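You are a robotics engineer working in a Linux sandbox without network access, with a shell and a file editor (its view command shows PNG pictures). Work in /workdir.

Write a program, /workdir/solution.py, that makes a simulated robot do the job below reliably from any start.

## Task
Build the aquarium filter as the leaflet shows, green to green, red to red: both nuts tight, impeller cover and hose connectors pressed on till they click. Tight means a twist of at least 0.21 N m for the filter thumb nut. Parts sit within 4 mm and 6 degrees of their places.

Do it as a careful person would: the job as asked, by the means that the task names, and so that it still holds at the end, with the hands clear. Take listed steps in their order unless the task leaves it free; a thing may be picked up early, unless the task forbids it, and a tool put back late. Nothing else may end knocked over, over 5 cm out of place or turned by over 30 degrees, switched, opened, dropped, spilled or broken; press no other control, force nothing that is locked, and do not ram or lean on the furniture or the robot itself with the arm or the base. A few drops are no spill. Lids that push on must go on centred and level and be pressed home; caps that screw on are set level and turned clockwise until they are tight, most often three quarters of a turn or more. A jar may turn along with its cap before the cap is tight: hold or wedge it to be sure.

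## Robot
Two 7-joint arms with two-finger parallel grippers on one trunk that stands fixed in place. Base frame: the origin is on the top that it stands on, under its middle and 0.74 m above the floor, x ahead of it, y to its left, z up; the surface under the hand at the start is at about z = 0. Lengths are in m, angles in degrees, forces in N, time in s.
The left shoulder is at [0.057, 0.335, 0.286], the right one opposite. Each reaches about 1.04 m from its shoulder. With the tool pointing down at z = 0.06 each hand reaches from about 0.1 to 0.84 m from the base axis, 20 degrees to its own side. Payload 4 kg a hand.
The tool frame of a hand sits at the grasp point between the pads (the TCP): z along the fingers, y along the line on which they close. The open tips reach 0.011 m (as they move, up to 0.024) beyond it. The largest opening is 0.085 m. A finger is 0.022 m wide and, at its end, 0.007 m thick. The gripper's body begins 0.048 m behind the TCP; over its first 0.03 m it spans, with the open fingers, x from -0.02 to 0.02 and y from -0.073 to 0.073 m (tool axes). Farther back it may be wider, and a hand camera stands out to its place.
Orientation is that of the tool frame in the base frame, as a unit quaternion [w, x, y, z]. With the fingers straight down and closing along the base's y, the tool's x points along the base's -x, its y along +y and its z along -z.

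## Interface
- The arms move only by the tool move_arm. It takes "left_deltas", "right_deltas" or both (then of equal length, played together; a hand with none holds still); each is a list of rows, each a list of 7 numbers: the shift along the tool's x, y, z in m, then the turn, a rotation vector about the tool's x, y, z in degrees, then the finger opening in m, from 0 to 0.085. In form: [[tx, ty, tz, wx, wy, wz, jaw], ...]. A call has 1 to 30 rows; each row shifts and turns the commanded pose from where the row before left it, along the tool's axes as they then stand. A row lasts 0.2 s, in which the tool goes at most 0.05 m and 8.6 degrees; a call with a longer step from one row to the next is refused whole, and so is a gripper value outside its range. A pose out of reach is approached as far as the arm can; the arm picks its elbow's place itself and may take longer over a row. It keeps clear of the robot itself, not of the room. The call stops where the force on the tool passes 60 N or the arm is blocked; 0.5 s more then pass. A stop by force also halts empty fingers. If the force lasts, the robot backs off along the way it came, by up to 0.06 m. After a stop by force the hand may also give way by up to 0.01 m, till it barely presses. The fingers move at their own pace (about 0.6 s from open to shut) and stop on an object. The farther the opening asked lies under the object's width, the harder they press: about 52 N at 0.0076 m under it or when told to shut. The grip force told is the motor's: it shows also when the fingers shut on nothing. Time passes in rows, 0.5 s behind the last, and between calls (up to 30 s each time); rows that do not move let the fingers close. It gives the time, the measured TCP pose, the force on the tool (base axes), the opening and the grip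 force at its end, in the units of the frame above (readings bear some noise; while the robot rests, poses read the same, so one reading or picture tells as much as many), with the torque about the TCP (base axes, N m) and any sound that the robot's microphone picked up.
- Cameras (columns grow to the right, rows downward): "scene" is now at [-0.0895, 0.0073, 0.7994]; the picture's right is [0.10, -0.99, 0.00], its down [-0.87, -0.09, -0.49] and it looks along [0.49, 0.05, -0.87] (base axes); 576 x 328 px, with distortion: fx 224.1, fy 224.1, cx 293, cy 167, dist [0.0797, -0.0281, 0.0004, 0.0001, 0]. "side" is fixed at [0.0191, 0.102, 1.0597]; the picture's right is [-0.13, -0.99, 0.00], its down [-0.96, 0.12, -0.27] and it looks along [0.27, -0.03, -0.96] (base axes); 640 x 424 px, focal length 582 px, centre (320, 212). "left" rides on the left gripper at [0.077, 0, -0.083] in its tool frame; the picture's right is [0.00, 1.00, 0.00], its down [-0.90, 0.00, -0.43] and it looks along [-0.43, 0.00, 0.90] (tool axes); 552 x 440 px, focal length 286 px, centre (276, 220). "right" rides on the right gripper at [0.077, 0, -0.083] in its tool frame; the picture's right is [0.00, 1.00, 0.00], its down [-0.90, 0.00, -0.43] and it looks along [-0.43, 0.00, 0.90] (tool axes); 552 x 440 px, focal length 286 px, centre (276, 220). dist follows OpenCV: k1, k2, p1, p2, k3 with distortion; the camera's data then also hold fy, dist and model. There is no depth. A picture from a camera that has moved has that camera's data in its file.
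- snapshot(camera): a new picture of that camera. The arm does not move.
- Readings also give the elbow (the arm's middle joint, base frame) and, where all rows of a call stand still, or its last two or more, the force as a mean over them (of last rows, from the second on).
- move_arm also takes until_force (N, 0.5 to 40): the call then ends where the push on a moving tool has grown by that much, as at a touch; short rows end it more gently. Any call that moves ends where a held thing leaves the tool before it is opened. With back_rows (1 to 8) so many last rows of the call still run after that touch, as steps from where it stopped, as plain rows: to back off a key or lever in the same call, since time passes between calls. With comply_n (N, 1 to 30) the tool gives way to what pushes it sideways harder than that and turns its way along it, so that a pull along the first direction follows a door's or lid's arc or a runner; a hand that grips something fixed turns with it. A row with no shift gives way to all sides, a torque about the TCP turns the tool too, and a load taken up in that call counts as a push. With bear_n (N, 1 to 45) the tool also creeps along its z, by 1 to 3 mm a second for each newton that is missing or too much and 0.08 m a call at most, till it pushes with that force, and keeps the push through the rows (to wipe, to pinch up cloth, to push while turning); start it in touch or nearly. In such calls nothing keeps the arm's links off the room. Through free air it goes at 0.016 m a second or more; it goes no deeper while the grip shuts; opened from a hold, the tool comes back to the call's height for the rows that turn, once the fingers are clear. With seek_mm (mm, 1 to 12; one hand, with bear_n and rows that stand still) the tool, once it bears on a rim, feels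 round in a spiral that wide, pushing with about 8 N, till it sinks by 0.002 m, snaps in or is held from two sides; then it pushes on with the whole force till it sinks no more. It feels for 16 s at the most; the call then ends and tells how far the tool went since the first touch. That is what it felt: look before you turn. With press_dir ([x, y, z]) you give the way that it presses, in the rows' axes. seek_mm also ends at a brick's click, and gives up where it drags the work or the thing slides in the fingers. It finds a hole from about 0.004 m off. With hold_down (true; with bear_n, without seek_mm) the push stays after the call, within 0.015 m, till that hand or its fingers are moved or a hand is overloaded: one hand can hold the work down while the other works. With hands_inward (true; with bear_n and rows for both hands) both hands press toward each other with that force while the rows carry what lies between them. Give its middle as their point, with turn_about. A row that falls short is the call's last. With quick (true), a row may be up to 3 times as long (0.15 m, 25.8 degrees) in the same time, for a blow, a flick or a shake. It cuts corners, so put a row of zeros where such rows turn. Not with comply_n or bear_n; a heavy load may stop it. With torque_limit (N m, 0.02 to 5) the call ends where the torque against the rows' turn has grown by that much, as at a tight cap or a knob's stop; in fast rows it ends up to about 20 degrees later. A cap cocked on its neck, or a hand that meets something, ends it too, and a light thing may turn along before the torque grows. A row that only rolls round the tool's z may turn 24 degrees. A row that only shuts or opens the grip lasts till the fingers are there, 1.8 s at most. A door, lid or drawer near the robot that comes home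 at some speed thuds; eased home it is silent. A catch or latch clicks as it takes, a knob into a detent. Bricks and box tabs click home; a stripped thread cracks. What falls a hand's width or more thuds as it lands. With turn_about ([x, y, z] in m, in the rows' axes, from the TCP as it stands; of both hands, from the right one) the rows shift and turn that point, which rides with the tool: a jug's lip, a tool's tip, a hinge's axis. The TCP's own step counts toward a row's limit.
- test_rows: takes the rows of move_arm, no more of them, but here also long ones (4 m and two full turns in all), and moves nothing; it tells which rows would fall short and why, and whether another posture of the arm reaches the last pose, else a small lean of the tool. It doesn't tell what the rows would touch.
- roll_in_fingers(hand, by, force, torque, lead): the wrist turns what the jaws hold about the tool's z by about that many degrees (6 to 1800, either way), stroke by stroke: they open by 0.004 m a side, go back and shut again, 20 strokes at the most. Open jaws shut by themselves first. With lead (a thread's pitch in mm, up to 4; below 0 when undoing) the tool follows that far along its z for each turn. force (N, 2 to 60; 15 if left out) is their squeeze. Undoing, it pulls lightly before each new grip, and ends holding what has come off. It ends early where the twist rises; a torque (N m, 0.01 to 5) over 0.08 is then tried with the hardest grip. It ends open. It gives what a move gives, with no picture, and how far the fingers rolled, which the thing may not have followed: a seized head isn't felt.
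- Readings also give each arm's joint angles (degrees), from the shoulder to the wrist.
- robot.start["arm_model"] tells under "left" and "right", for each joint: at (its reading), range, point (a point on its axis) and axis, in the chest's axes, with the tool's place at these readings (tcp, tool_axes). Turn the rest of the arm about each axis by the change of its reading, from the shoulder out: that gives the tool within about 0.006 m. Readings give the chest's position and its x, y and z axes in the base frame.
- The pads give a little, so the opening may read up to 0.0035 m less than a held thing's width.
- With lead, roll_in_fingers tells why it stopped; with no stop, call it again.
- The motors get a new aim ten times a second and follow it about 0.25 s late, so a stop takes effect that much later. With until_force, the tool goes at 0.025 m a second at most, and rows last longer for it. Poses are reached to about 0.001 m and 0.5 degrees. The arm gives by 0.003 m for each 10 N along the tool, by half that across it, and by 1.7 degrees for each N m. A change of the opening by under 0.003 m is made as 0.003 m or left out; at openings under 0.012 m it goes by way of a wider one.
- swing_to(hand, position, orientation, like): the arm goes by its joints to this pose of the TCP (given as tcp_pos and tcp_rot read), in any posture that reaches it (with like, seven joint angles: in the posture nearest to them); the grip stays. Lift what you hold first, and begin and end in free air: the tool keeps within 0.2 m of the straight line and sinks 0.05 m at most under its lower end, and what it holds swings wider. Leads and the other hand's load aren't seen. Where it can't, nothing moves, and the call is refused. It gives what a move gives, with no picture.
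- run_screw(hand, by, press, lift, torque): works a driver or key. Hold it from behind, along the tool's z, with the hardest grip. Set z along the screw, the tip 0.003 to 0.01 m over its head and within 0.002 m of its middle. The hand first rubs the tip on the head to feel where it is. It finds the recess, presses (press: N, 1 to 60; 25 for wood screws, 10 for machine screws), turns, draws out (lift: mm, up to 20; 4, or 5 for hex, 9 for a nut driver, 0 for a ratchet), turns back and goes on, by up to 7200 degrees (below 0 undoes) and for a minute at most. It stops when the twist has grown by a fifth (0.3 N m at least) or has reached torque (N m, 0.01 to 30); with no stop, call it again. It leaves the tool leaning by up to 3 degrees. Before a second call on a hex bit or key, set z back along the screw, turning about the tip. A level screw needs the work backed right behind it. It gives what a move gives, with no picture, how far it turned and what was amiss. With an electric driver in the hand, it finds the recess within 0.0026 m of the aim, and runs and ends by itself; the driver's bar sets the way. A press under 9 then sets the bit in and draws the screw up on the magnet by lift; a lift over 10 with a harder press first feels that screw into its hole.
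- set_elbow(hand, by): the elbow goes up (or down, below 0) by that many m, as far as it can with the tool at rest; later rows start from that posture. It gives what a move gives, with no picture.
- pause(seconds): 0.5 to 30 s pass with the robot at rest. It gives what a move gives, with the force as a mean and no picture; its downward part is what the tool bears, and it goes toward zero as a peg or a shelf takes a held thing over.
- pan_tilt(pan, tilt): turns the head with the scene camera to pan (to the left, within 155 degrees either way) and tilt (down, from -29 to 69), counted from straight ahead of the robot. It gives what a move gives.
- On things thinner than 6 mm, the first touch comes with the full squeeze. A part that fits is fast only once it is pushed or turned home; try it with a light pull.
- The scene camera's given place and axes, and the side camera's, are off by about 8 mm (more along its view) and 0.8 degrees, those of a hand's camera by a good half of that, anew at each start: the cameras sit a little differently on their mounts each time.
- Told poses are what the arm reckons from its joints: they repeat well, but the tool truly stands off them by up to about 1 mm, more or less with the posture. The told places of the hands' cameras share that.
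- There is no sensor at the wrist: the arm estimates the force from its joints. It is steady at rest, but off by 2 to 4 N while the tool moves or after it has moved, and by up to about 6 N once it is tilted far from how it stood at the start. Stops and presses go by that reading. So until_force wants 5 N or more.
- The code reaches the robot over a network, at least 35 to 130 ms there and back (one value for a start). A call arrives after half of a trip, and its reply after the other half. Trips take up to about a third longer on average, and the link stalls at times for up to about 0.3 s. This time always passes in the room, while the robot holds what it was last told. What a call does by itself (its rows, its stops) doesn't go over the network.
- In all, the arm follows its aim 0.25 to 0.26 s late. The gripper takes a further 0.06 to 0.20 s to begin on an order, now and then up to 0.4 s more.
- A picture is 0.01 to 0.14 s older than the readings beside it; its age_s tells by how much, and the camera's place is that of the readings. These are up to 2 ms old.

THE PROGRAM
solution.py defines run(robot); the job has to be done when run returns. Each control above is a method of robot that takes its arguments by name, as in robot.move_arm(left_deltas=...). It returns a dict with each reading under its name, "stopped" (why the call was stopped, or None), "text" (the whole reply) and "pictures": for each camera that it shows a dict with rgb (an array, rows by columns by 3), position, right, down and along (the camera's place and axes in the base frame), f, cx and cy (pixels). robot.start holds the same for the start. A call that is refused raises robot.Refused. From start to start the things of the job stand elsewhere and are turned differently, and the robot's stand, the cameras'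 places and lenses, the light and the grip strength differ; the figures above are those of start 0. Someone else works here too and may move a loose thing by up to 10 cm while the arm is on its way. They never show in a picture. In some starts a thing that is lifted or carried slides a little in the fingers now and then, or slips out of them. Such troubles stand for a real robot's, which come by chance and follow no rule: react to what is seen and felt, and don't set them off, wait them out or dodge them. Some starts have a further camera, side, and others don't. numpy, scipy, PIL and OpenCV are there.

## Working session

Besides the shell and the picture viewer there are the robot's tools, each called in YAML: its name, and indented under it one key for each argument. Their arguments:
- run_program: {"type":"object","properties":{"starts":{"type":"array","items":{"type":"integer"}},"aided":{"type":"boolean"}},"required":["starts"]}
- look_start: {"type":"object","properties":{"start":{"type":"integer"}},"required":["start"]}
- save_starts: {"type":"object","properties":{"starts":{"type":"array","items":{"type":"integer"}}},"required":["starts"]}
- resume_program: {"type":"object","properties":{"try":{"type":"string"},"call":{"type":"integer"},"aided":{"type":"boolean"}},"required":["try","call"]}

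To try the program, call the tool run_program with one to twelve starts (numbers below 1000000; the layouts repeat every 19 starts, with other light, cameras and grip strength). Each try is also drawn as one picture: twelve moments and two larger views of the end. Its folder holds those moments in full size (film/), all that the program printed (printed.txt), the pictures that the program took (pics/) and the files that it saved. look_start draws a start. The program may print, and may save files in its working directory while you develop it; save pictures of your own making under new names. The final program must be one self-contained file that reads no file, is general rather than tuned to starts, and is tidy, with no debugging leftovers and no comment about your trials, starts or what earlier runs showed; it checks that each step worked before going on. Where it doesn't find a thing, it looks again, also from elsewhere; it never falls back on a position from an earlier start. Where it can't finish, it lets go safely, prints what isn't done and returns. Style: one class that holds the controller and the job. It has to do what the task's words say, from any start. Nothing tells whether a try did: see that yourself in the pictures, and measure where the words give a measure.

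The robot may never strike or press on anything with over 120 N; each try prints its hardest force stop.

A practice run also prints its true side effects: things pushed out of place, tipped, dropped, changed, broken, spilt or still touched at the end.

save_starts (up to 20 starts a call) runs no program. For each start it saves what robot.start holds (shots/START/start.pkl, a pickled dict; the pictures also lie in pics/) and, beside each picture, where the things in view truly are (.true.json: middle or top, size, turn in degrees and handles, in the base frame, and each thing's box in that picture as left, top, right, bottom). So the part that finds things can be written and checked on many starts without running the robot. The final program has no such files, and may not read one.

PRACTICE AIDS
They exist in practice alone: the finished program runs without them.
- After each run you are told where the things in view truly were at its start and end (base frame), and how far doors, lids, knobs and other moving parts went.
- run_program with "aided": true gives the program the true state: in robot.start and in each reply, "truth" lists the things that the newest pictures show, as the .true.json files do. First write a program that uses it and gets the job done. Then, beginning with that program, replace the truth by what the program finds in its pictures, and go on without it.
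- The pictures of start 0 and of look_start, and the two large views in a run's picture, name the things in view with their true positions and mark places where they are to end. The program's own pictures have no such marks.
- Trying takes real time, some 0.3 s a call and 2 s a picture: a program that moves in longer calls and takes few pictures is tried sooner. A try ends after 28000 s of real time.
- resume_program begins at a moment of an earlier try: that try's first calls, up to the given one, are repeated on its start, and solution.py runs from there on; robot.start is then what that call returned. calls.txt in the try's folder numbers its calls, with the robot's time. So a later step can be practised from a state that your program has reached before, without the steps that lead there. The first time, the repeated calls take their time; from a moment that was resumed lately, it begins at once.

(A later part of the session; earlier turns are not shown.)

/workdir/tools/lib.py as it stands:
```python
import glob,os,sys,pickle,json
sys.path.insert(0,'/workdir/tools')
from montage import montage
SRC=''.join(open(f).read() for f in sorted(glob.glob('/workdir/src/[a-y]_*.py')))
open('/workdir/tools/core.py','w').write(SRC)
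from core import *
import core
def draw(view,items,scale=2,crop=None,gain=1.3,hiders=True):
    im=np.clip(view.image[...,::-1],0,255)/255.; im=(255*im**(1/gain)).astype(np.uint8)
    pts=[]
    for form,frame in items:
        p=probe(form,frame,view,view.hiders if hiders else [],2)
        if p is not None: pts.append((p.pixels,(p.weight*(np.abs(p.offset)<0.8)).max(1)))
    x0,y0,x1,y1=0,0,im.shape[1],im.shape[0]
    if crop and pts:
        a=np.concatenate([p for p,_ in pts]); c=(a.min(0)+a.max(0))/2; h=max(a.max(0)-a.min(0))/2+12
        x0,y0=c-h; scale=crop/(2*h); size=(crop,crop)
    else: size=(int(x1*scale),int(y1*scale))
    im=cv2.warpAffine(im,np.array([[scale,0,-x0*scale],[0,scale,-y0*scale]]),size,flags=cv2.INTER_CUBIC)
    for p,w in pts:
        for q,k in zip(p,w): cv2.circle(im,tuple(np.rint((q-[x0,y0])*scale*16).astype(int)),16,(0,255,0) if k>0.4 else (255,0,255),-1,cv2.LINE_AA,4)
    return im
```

```bash
cd /workdir && cat tools/lg.sh tools/show.py; ls runs; tools/lg.sh 009_start0 85 230 330 | cut -c1-330
```

```text
#!/bin/bash
# lg.sh run from to [width]
awk -v a=$2 -v b=$3 '{ if (match($0,/^   #[0-9]+/)) n=substr($0,5,RLENGTH-4)+0; if (n>=a && n<=b) print }' /workdir/runs/$1/log.txt | grep -v " snap [lr]\| pause \|track" | sed "s/'rows': //; s/'sum': //; s/'jaw': //; s/move_arm //; s/'position': //; s/ M \[[^]]*\]//; s/, 0.0, 0.0, 0.0\]/]/; s/stopped in row/row/; s/the force on the tool changed by as much as was asked/force/; s/   */ /g" | cut -c1-${4:-200}
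from lib import *
def views(run):
    V=[]
    for d in pickle.load(open(f'/workdir/runs/{run}/views.pkl','rb')):
        v=Record(**d); v.image=cv2.imdecode(v.image,1).astype(np.float32); v.hiders=[(gripper(v.gap),v.tool)]; V.append(v)
    return V
def overlay(v,scale=1.7,crop=None,notes=None):
    items=[(KINDS[n].form,f) for n,f in (v.notes if notes is None else notes)]
    im=np.clip(v.image[...,::-1],0,255)/255.; im=(255*im**(1/1.3)).astype(np.uint8)
    x0,y0,x1,y1=crop or (0,0,552,440)
    im=cv2.warpAffine(im,np.array([[scale,0,-x0*scale],[0,scale,-y0*scale]],float),(int((x1-x0)*scale),int((y1-y0)*scale)),flags=cv2.INTER_CUBIC)
    for k,(form,frame) in enumerate(items):
        p=probe(form,frame,v,v.hiders+[o for o in items if o[0] is not form or np.abs(o[1]-frame).max()>0.02],2)
        if p is None: continue
        for q,w in zip(p.pixels,(p.weight*(np.abs(p.offset)<0.8)).max(1)): cv2.circle(im,tuple(np.rint((q-[x0,y0])*scale*16).astype(int)),14,(0,255,0) if w>0.4 else (255,0,255),-1,cv2.LINE_AA,4)
    return im
if __name__=='__main__':
    V=views(sys.argv[1]); ns=[int(a) for a in sys.argv[4:]]; sc=float(sys.argv[3])
    sel=[min(V,key=lambda v:abs(v.n-abs(n))) for n in ns]
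    montage([overlay(v,sc,notes=[] if n<0 else None) for v,n in zip(sel,ns)],int(sys.argv[2]),'/workdir/view/a.png',1,[v.n for v in sel])
002_start0
003_start0
004_start0
005_start1
005_start11
005_start12
005_start13
005_start16
005_start17
005_start2
005_start3
005_start4
005_start5
005_start6
005_start8
006_start0
007_start0
008_start0
009_start0
 #85 t192 l {4, [30.7, 0.0, 114.6], 22.0} -> [286.1, 358.6, 160.8] F [0.1, 1.1, 2.5] gap 22.3 0N 
refit grid score 0.85 n 115 [281.7 357.4 5.0 yaw -102.4 tilt 2.0] (1.68 0.04 -0.03 | 0.02 -2.05 -0.44)
 #88 t194 l {2, [9.1, -2.0, 33.9, -1.9, 0.0, 1.0], 22.0} -> [285.9, 360.4, 126.2] F [0.0, 0.7, 1.8] gap 22.3 0N 
refit grid score 0.88 n 121 [281.8 357.8 5.0 yaw -102.5 tilt 2.1] (-0.46 -0.04 0.07 | 1.10 0.29 -0.11)
 #91 t196 l {1, [-1.1, -0.1, 3.3, 0.3, 1.1, 0.0], 22.0} -> [284.7, 359.8, 123.5] F [0.0, 0.7, 1.1] gap 22.3 0N 
 #92 t197 l {'until_force': 8, 6, [5.3, -0.7, 21.3], 22.0} -> [284.6, 360.0, 101.5] F [-0.9, 0.7, 1.9] gap 22.3 0N 
 #93 t199 l {1, [0.0, 0.0, 0.0], 1.0} -> [284.7, 360.0, 101.6] F [-0.9, 0.8, 1.4] gap 4.0 47N 
 #94 t200 l {3, [-7.2, 0.9, -29.1], 1.0} -> [284.5, 360.0, 131.5] F [-0.4, 0.4, 1.1] gap 4.0 48N 
in hand grid score 0.81 n 83 change (-1.29 0.04 -0.42 | 0.04 1.77 0.34)
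 #97 t203 l {5, [-35.6, 4.6, -144.2], 1.0} -> [284.6, 359.9, 279.9] F [0.2, 1.4, 1.3] gap 4.0 48N 
 #98 t206 swing_to l {[0.315, 0.069, 0.28]} -> [314.7, 68.8, 280.0] F [-0.6, 2.7, 2.3] gap 4.0 48N 
 #99 t207 l {3, [24.4, 0.8, 80.1], 1.0} -> [315.1, 68.6, 196.0] F [-1.6, 1.9, 2.4] gap 4.0 48N 
in hand grid score 0.83 n 88 change (-0.01 -0.02 -0.34 | 0.07 0.18 -0.09)
refit case score 0.62 n 887 [308.9 70.3 0.4 yaw -89.4 tilt 0.2] (0.12 -0.48 -0.23 | -0.13 -0.14 -0.06)
off (-0.09 0.45 0.56 | 0.35 0.12 -0.03)
 #102 t209 l {1, [6.3, -0.3, 21.7, -0.2, -0.3, 0.2], 1.0} -> [314.3, 68.2, 173.4] F [-0.1, 1.5, 2.2] gap 4.0 48N 
in hand grid score 0.84 n 91 change (1.25 -0.00 0.20 | 0.09 2.93 0.00)
refit case score 0.62 n 880 [308.8 70.2 0.2 yaw -89.4 tilt 0.3] (0.16 -0.10 -0.21 | -0.09 -0.10 0.03)
off (0.21 5.35 -0.10 | 2.96 0.23 -0.08)
 #105 t211 l {1, [-0.4, -0.1, 1.8, -0.2, -3.0, -0.0], 1.0} -> [313.8, 68.9, 172.1] F [-0.8, 0.7, 0.6] gap 4.0 47N 
 #106 t214 l {'until_force': 6, 16, [5.5, -0.0, 15.0], 1.0} -> [314.0, 68.6, 162.4] F [0.5, 2.0, 3.0] gap 4.0 48N STOP row 13 (left hand): force 
 at (0.44 0.43 60.35 | 0.14 -0.08 -0.20)
 #107 t216 l {1, [0.0, 0.0, 0.0], 13.0} -> [314.0, 68.6, 162.3] F [0.6, 1.9, 2.4] gap 13.0 0N 
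 #108 t217 l {3, [-10.3, 0.1, -28.2], 13.0} -> [313.7, 68.8, 192.5] F [-0.1, 0.1, 2.1] gap 13.0 0N 
 #109 t218 l {2, [-13.8, 0.1, -37.5], 85.0} -> [313.7, 69.1, 232.7] F [-0.7, 0.4, 1.0] gap 85.3 0N 
refit case score 0.64 n 861 [308.8 70.1 0.3 yaw -89.4 tilt 0.3] (0.03 0.04 0.12 | -0.03 0.02 0.00)
placed 0.50 (0.23 0.19 -2.21 | -0.04 -0.64 -0.52)
===== grid
left 0 [inf inf] [2.47 2.22]
left 15 [3.17 inf] [1.81 3.31]
left -15 [ inf 2.15] [3.25 1.34]
right 0 [inf inf] [1.89 1.74]
right 15 [inf inf] [1.66 1.57]
right -15 [inf inf] [1.63 1.45]
plan 4.992852632723217 left 270 270 -15
 #112 t221 l {2, [-16.4, 0.1, -44.7], 22.0} -> [314.0, 69.0, 279.9] F [1.5, 1.5, 2.2] gap 22.0 0N 
 #113 t224 swing_to l {[0.277, 0.314, 0.28]} -> [277.1, 314.6, 280.0] F [0.1, 1.1, 2.5] gap 22.0 0N 
 #114 t225 l {4, [30.7, 0.0, 114.6], 22.0} -> [277.3, 314.3, 160.9] F [-0.5, 1.4, 1.1] gap 22.0 0N 
refit grid score 0.86 n 118 [274.7 312.5 4.9 yaw -102.9 tilt 1.9] (2.12 2.14 -0.13 | -1.90 -0.09 -0.89)
 #117 t228 l {2, [14.6, 2.0, 32.6, 0.1, -1.9, 0.9], 22.0} -> [281.5, 310.6, 125.8] F [-1.1, 1.7, 2.5] gap 22.0 0N 
refit grid score 0.85 n 115 [274.4 313.0 4.8 yaw -103.2 tilt 1.4] (-0.45 -0.39 -0.09 | 0.53 0.22 -0.30)
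 #120 t230 l {1, [-0.3, -0.1, 3.3, 0.3, 0.5, 0.2], 22.0} -> [280.6, 311.6, 123.2] F [-0.2, 1.4, 2.7] gap 22.0 0N 
 #121 t231 l {'until_force': 8, 6, [6.2, 0.0, 21.1], 22.0} -> [280.8, 311.2, 101.4] F [-0.3, 1.7, 2.6] gap 22.0 0N 
 #122 t232 l {1, [0.0, 0.0, 0.0], 1.0} -> [280.9, 311.2, 101.3] F [-0.3, 1.7, 2.5] gap 4.0 48N 
 #123 t234 l {3, [-8.5, -0.1, -28.8], 1.0} -> [280.7, 311.5, 131.9] F [0.3, -0.7, 2.2] gap 4.0 48N 
in hand grid score 0.79 n 85 change (-0.51 0.03 0.04 | -0.15 -1.20 0.39)
 #126 t236 l {5, [-42.0, -0.3, -142.9], 1.0} -> [280.5, 311.8, 280.2] F [0.3, 1.3, 2.3] gap 4.0 48N 
 #127 t239 swing_to l {[0.314, 0.123, 0.28]} -> [313.4, 121.8, 280.1] F [0.2, 1.0, 1.4] gap 4.0 48N 
 #128 t240 l {3, [20.9, 0.3, 80.8], 1.0} -> [313.6, 122.6, 195.8] F [0.5, 1.5, 2.0] gap 4.0 48N 
in hand grid score 0.85 n 86 change (0.36 -0.05 -0.01 | 0.12 -0.32 -0.21)
refit case score 0.62 n 801 [308.6 70.1 -0.0 yaw -89.3 tilt 0.3] (0.05 -0.19 -0.31 | -0.00 -0.01 0.02)
off (0.08 -0.50 0.13 | -0.38 -0.03 0.08)
 #131 t242 l {1, [4.8, 0.2, 21.7, -0.1, 0.3, 0.2], 1.0} -> [313.3, 121.9, 173.9] F [-2.0, 1.7, 2.1] gap 4.0 48N 
in hand grid score 0.86 n 84 change (-0.17 0.03 -0.82 | 0.08 0.11 0.03)
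refit case score 0.60 n 791 [308.6 70.3 0.2 yaw -89.3 tilt 0.3] (-0.21 -0.06 0.25 | 0.01 -0.01 0.03)
off (0.06 -0.33 0.56 | 0.10 0.21 -0.01)
 #134 t244 l {1, [0.5, -0.3, 2.6, -0.1, -0.1, -0.1], 1.0} -> [313.1, 122.3, 172.0] F [-1.2, 0.9, 2.0] gap 4.0 48N 
 #135 t248 l {'until_force': 6, 16, [3.8, -0.0, 15.5], 1.0} -> [313.1, 123.1, 154.8] F [-0.1, 0.7, 2.2] gap 4.0 47N 
 at (-0.78 0.17 53.07 | 0.13 0.25 -0.01)
 #136 t252 l {'until_force': 10, 17, [12.0, -0.0, 48.5], 1.0} -> [313.7, 122.5, 113.1] F [1.5, 1.4, 0.4] gap 4.0 48N STOP row 17 (left hand): force 
 at (-0.19 0.80 11.38 | 0.01 0.25 -0.01)
 #137 t253 l {1, [0.0, 0.0, 0.0], 13.0} -> [312.4, 123.1, 113.6] F [-0.3, 0.9, 1.2] gap 13.0 0N 
 #138 t254 l {3, [-7.2, 0.0, -29.1], 13.0} -> [312.5, 122.5, 143.3] F [-0.6, 1.1, 2.1] gap 13.0 0N 
 #139 t256 l {2, [-9.6, 0.0, -38.8], 85.0} -> [312.2, 122.7, 183.2] F [-1.4, 1.3, 1.8] gap 85.3 0N 
refit case score 0.63 n 804 [308.1 70.2 -0.0 yaw -89.0 tilt 0.3] (0.04 -0.47 -0.24 | -0.03 -0.02 0.31)
placed 0.90 (-0.29 0.08 0.66 | 0.03 0.50 -0.33)
===== carbon cartridge
left 0 [1.09 1.64] [2.83 2.58]
left 15 [1.87 1.73] [3.14 3.97]
left -15 [1.06 2.01] [4.01 2.6 ]
right 0 [inf inf] [2.59 2.86]
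right 15 [inf inf] [2.66 3.64]
right -15 [inf inf] [3.11 2.84]
plan 3.667331700990725 left 0 180 0
 #142 t258 l {3, [-23.3, 0.0, -94.1], 85.0} -> [311.6, 122.5, 280.3] F [0.0, 1.9, 1.9] gap 85.3 0N 
 #143 t262 swing_to l {[0.456, 0.374, 0.28]} -> [456.0, 374.1, 279.8] F [-1.3, -0.5, 1.9] gap 85.3 0N 
 #144 t264 l {4, [0.0, 0.0, 136.3], 85.0} -> [455.7, 374.3, 142.8] F [-1.6, 0.3, 1.0] gap 85.3 0N 
refit carbon cartridge score 0.84 n 131 [455.7 373.9 -0.7 yaw 159.0 tilt 0.0] (0.23 0.25 -0.73 | 0.00 0.00 0.05)
 #147 t266 l {2, [-0.2, 0.2, 35.7, 0.0, 0.0, -0.0], 85.0} -> [455.5, 373.8, 107.5] F [-1.9, 0.6, 1.3] gap 85.3 0N 
refit carbon cartridge score 0.87 n 144 [455.4 374.1 -0.7 yaw 159.2 tilt 0.0] (0.36 -0.16 0.03 | 0.00 0.00 0.14)
 #150 t268 l {1, [-0.4, -0.2, 3.0, 0.0, 0.0, -0.1], 85.0} -> [455.9, 374.2, 104.5] F [-1.1, 0.6, 1.3] gap 85.3 0N 
 #151 t270 l {'until_force': 8, 6, [0.0, 0.0, 22.0], 85.0} -> [455.4, 374.0, 82.5] F [-1.0, -0.2, 1.4] gap 85.3 0N 
 #152 t271 l {1, [0.0, 0.0, 0.0], 76.1} -> [455.4, 373.9, 82.7] F [-1.4, -0.2, 1.9] gap 78.8 20N 
 #153 t272 l {3, [0.0, 0.0, -30.0], 76.1} -> [455.8, 374.0, 112.7] F [-1.5, 0.7, 1.0] gap 78.8 20N 
in hand carbon cartridge score 0.77 n 135 change (0.16 0.10 -0.26 | 0.15 0.16 0.15)
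 #156 t275 l {5, [0.0, 0.0, -167.0], 76.1} -> [455.3, 373.6, 279.5] F [-0.9, 0.5, -0.5] gap 78.8 19N 
 #157 t278 swing_to l {[0.309, 0.046, 0.28]} -> [308.8, 46.3, 280.0] F [-1.9, 0.6, 1.2] gap 78.8 20N 
 #158 t279 l {3, [0.1, -1.3, 70.6], 76.1} -> [309.7, 46.4, 209.3] F [-1.3, 0.1, 1.7] gap 78.8 20N 
in hand carbon cartridge score 0.69 n 135 change (0.10 -0.11 -0.03 | 0.10 0.05 -0.25)
refit case score 0.76 n 298 [308.3 70.5 0.5 yaw -89.1 tilt 0.3] (-0.23 0.16 0.55 | -0.00 0.03 -0.07)
off (-0.31 0.88 -0.45 | 0.09 0.09 0.12)
 #161 t281 l {1, [-0.2, -0.1, 21.5, -0.1, -0.1, 0.3], 76.1} -> [309.1, 47.1, 187.5] F [-1.4, 0.0, 0.5] gap 78.8 19N 
in hand carbon cartridge score 0.72 n 135 change (0.07 0.01 0.05 | 0.05 -0.04 -0.02)
refit case score 0.76 n 296 [308.3 70.6 1.0 yaw -89.0 tilt 0.3] (-0.10 0.01 0.41 | 0.08 0.06 0.08)
off (0.24 0.49 -0.46 | 0.12 0.09 0.06)
 #164 t283 l {1, [0.0, 0.2, 1.6, 0.0, -0.0, -0.1], 76.1} -> [309.4, 47.2, 186.4] F [-1.2, -0.2, 0.8] gap 78.8 19N 
 #165 t287 l {'until_force': 6, 16, [0.1, -0.2, 16.0], 76.1} -> [309.1, 47.1, 170.3] F [-0.4, 0.5, 0.8] gap 78.8 20N 
 at (0.27 0.49 79.94 | 0.07 0.04 0.08)
 #166 t293 l {'until_force': 10, 26, [0.3, -0.8, 76.0], 76.1} -> [308.7, 47.3, 95.1] F [-0.6, 0.7, 1.5] gap 78.8 20N 
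 at (0.29 0.42 4.74 | -0.01 0.13 0.08)
 #167 t295 l {'until_force': 6, 10, [0.0, -0.1, 7.0], 76.1} -> [308.5, 47.0, 88.8] F [-1.9, 0.6, 4.5] gap 78.8 20N 
 at (0.10 0.47 -1.57 | -0.09 0.05 0.08)
 #168 t296 l {1, [0.0, 0.0, 0.0], 85.0} -> [308.4, 46.9, 87.8] F [-0.6, 1.1, 1.4] gap 85.3 0N 
 #169 t298 l {3, [-0.1, 0.3, -30.0], 85.0} -> [308.1, 47.0, 118.0] F [-0.9, 0.6, 1.4] gap 85.3 0N 
 #170 t298 l {2, [-0.1, 0.4, -40.0], 85.0} -> [308.8, 47.2, 158.5] F [-1.4, 0.6, 1.7] gap 85.3 0N 
refit case score 0.64 n 509 [308.4 70.5 0.5 yaw -89.0 tilt 0.2] (0.04 0.16 -0.47 | 0.07 -0.03 -0.02)
placed 0.85 (0.45 0.80 -0.68 | -0.50 -0.80 -0.13)
===== blue foam
left 0 [2.54 2.74] [3.17 2.95]
left 15 [2.46 3.21] [3. 3.98]
left -15 [2.95 2.53] [3.97 2.59]
right 0 [3.33 3.65] [2.61 2.9 ]
right 15 [2.39 inf] [2.64 3.46]
right -15 [ inf 2.68] [2.96 2.85]
plan 5.490599417941725 left 0 180 0
 #173 t302 l {4, [-0.5, 1.2, -122.6], 85.0} -> [307.8, 47.3, 281.1] F [-0.6, 0.5, 1.5] gap 85.3 0N 
 #174 t307 swing_to l {[0.441, 0.169, 0.28]} -> [440.6, 169.0, 280.0] F [-1.1, 0.3, 1.6] gap 85.3 0N 
 #175 t308 l {4, [0.0, 0.0, 136.4], 85.0} -> [440.5, 168.6, 143.6] F [-0.1, 0.9, 1.7] gap 85.3 0N 
refit blue foam score 0.68 n 135 [440.3 168.3 -2.3 yaw -152.7 tilt 0.0] (0.96 0.26 -2.34 | 0.00 0.00 -0.66)
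 #178 t311 l {2, [-1.0, 0.3, 37.3, 0.0, 0.0, 0.7], 85.0} -> [439.8, 168.3, 106.3] F [-0.8, 0.4, 1.8] gap 85.3 0N 
refit blue foam score 0.67 n 148 [439.9 168.2 -2.4 yaw -152.2 tilt 0.0] (0.38 -0.01 -0.07 | 0.00 0.00 0.46)
 #181 t313 l {1, [-0.4, -0.0, 3.1, 0.0, 0.0, -0.5], 85.0} -> [440.0, 168.7, 103.0] F [-1.1, 0.0, 1.1] gap 85.3 0N 
 #182 t314 l {'until_force': 8, 6, [0.0, 0.0, 22.0], 85.0} -> [439.6, 168.5, 80.5] F [-1.8, 1.6, 1.2] gap 85.3 0N 
 #183 t316 l {1, [0.0, 0.0, 0.0], 75.8} -> [439.7, 168.5, 79.7] F [-1.3, 1.3, 1.4] gap 76.7 1N STOP row 1 (left hand): the held thing left the tool; the commanded pose is now the measured one 
 #184 t317 l {3, [0.0, 0.0, -30.0], 75.8} -> [440.0, 168.2, 87.3] F [-1.5, 2.1, 1.2] gap 76.3 1N STOP row 1 (left hand): the held thing left the tool; the commanded pose is now the measured one 
in hand blue foam score 0.68 n 139 change (-2.21 0.03 0.76 | -0.01 1.31 0.28)
 #187 t320 l {6, [0.0, 0.0, -192.7], 75.8} -> [438.5, 168.4, 280.7] F [-1.1, 0.4, 0.2] gap 76.3 1N 
 #188 t326 swing_to l {[0.308, 0.094, 0.28]} -> [308.6, 93.4, 279.6] F [-1.2, 0.4, 0.7] gap 76.3 1N 
 #189 t327 l {2, [1.7, -0.6, 69.2], 75.8} -> [308.9, 93.6, 210.6] F [-1.4, 0.4, 2.6] gap 76.3 0N 
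in hand blue foam score 0.22 n 140 change (-0.86 0.04 -1.58 | -0.15 1.27 0.06)
refit case score 0.63 n 266 [308.3 70.3 1.0 yaw -88.9 tilt 0.2] (0.28 -0.14 0.51 | 0.01 0.01 0.12)
off (-0.82 0.46 1.12 | 0.40 1.27 0.07)
 #192 t329 l {1, [1.6, 0.2, 23.1, 0.2, -1.3, -0.2], 75.8} -> [308.3, 93.3, 187.5] F [-0.8, 1.6, 3.0] gap 76.3 1N 
in hand blue foam score 0.11 n 140 change (3.37 -0.01 -0.57 | 0.26 -0.44 -0.32)
refit case score 0.62 n 167 [308.4 72.9 0.9 yaw -89.0 tilt 0.2] (-2.65 0.17 -0.07 | -0.00 -0.00 -0.15)
off (-5.10 0.05 0.56 | -0.34 -0.17 0.55)
 #195 t331 l {1, [-5.9, -0.3, 2.8, -0.3, 0.4, 0.5], 75.8} -> [308.6, 98.3, 185.1] F [-0.7, 0.1, 1.6] gap 76.3 0N 
 #196 t335 l {'until_force': 6, 16, [0.6, -0.1, 16.0], 75.8} -> [308.4, 99.5, 168.9] F [-0.6, 1.2, 1.4] gap 76.3 1N 
 at (1.15 0.31 79.71 | 0.10 -0.18 -0.02)
 #197 t341 l {'until_force': 10, 26, [2.9, -0.4, 75.9], 75.8} -> [308.4, 98.7, 101.6] F [-0.9, -0.2, 4.5] gap 77.0 5N STOP row 26 (left hand): force 
 at (0.31 0.11 12.42 | 0.09 -0.18 0.14)
 #198 t342 l {1, [0.0, 0.0, 0.0], 85.0} -> [308.6, 99.7, 100.6] F [-0.7, 0.3, 1.9] gap 85.3 0N 
 #199 t343 l {3, [-1.1, 0.2, -30.0], 85.0} -> [307.7, 100.1, 130.8] F [-1.2, -0.4, 0.4] gap 85.3 0N 
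 #200 t344 l {2, [-1.5, 0.2, -40.0], 85.0} -> [307.8, 99.5, 171.1] F [-0.8, 1.2, 0.8] gap 85.3 0N 
refit case score 0.40 n 308 [308.5 73.6 0.9 yaw -89.0 tilt 0.2] (-0.67 0.07 -0.03 | -0.02 0.01 0.03)
placed 0.11 (0.04 -1.06 -0.36 | 1.69 0.02 -0.04)
===== black foam
left 0 [1.34 1.16] [3.77 3.59]
left 15 [1.41 1.49] [2.93 4.46]
left -15 [1.48 1.15] [4.52 2.64]
right 0 [inf inf] [2.61 3.07]
right 15 [inf inf] [2.64 4.08]
right -15 [inf inf] [3.76 2.88]
plan 4.744226809997762 left 180 180 0
 #203 t347 l {4, [-4.1, 0.5, -108.3], 85.0} -> [308.0, 100.1, 279.8] F [-1.2, 0.1, -0.3] gap 85.3 0N 
 #204 t349 swing_to l {[0.45, 0.264, 0.28]} -> [449.8, 264.3, 279.8] F [-1.3, 1.0, 1.8] gap 85.3 0N 
 #205 t351 l {4, [0.0, 0.0, 136.4], 85.0} -> [449.5, 264.0, 143.6] F [-1.2, 1.3, 2.1] gap 85.3 0N 
refit black foam score 0.69 n 136 [449.6 265.5 -2.5 yaw -61.7 tilt 0.0] (-1.53 0.38 -2.54 | 0.00 0.00 0.27)
 #208 t353 l {2, [-1.5, -0.4, 37.5, 0.0, 0.0, -0.3], 85.0} -> [449.6, 266.0, 106.0] F [-0.7, 0.2, 2.0] gap 85.3 0N 
refit black foam score 0.68 n 149 [449.2 266.1 -2.7 yaw -61.4 tilt 0.0] (-0.71 -0.06 -0.17 | 0.00 0.00 0.36)
 #211 t355 l {1, [-0.7, 0.1, 3.2, 0.0, 0.0, -0.4], 85.0} -> [449.3, 266.0, 102.7] F [-1.0, -0.6, 2.0] gap 85.3 0N 
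 #212 t357 l {'until_force': 8, 6, [0.0, 0.0, 22.0], 85.0} -> [448.7, 266.1, 80.4] F [-0.4, -0.1, 2.9] gap 85.3 0N 
 #213 t358 l {1, [0.0, 0.0, 0.0], 75.8} -> [448.7, 266.1, 80.6] F [-0.8, -0.1, 3.6] gap 76.3 1N 
 #214 t359 l {3, [0.0, 0.0, -30.0], 75.8} -> [448.6, 266.0, 111.0] F [-1.8, 1.1, 0.8] gap 76.3 1N 
in hand black foam score 0.69 n 139 change (-2.12 0.01 2.41 | -0.10 1.20 -0.13)
 #217 t362 l {5, [0.0, 0.0, -169.1], 75.8} -> [449.1, 266.3, 280.4] F [-1.0, -0.1, 0.9] gap 76.3 2N 
 #218 t364 swing_to l {[0.307, 0.15, 0.28]} -> [306.5, 149.7, 279.9] F [-0.9, 1.0, 1.8] gap 76.3 0N 
 #219 t365 l {2, [1.5, -0.5, 67.1], 75.8} -> [307.8, 150.6, 212.6] F [-0.2, 0.6, 1.7] gap 76.3 0N STOP row 2 (left hand): the held thing left the tool; the commanded pose is now the measured one 
in hand black foam score 0.40 n 135 change (0.06 -0.03 -0.91 | 0.07 -7.08 -0.05)
refit case score 0.26 n 153 [307.7 72.4 1.1 yaw -88.7 tilt 0.2] (1.21 -0.76 0.23 | 0.00 -0.02 0.34)
off (-12.13 1.10 1.39 | 0.13 7.20 -0.32)
 #222 t367 l {2, [1.0, 1.3, 22.4, -0.1, 7.1, -0.3], 75.8} -> [306.6, 149.3, 191.0] F [-2.2, -0.6, 3.4] gap 76.3 2N 
in hand black foam score 0.12 n 132 change (1.21 0.12 2.37 | -0.11 -0.59 -0.13)
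refit case score 0.62 n 125 [308.7 70.5 1.2 yaw -88.9 tilt 0.2] (1.91 0.88 0.03 | 0.00 -0.00 -0.25)
off (-1.68 -1.87 -1.90 | -0.19 0.63 0.47)
 #225 t369 l {1, [0.4, -1.3, -0.2, 0.1, 0.6, 0.4], 75.8} -> [307.2, 149.6, 190.4] F [-1.8, 0.6, 0.5] gap 76.3 2N 
 #226 t373 l {'until_force': 6, 16, [-1.8, -0.0, 15.9], 75.8} -> [308.0, 149.0, 174.8] F [-1.2, 0.1, 4.1] gap 76.3 1N 
 at (-0.51 -0.09 80.37 | -0.16 0.13 0.00)
 #227 t376 l {'until_force': 10, 26, [-8.5, -0.1, 75.5], 75.8} -> [306.7, 149.3, 136.4] F [-2.3, 1.4, 7.0] gap 77.0 5N STOP row 16 (left hand): force 
 at (-0.58 -1.74 41.97 | -0.48 -0.03 -0.18)
 #228 t378 l {1, [0.0, 0.0, 0.0], 85.0} -> [306.5, 150.0, 136.5] F [-0.8, 0.3, 3.9] gap 85.3 0N 
 #229 t379 l {3, [3.4, 0.0, -29.8], 85.0} -> [307.6, 148.6, 165.4] F [-0.4, -0.1, 1.1] gap 85.0 0N 
 #230 t380 l {2, [4.5, 0.0, -39.7], 85.0} -> [307.2, 149.0, 205.6] F [-1.2, -0.2, -0.1] gap 85.0 0N 
```

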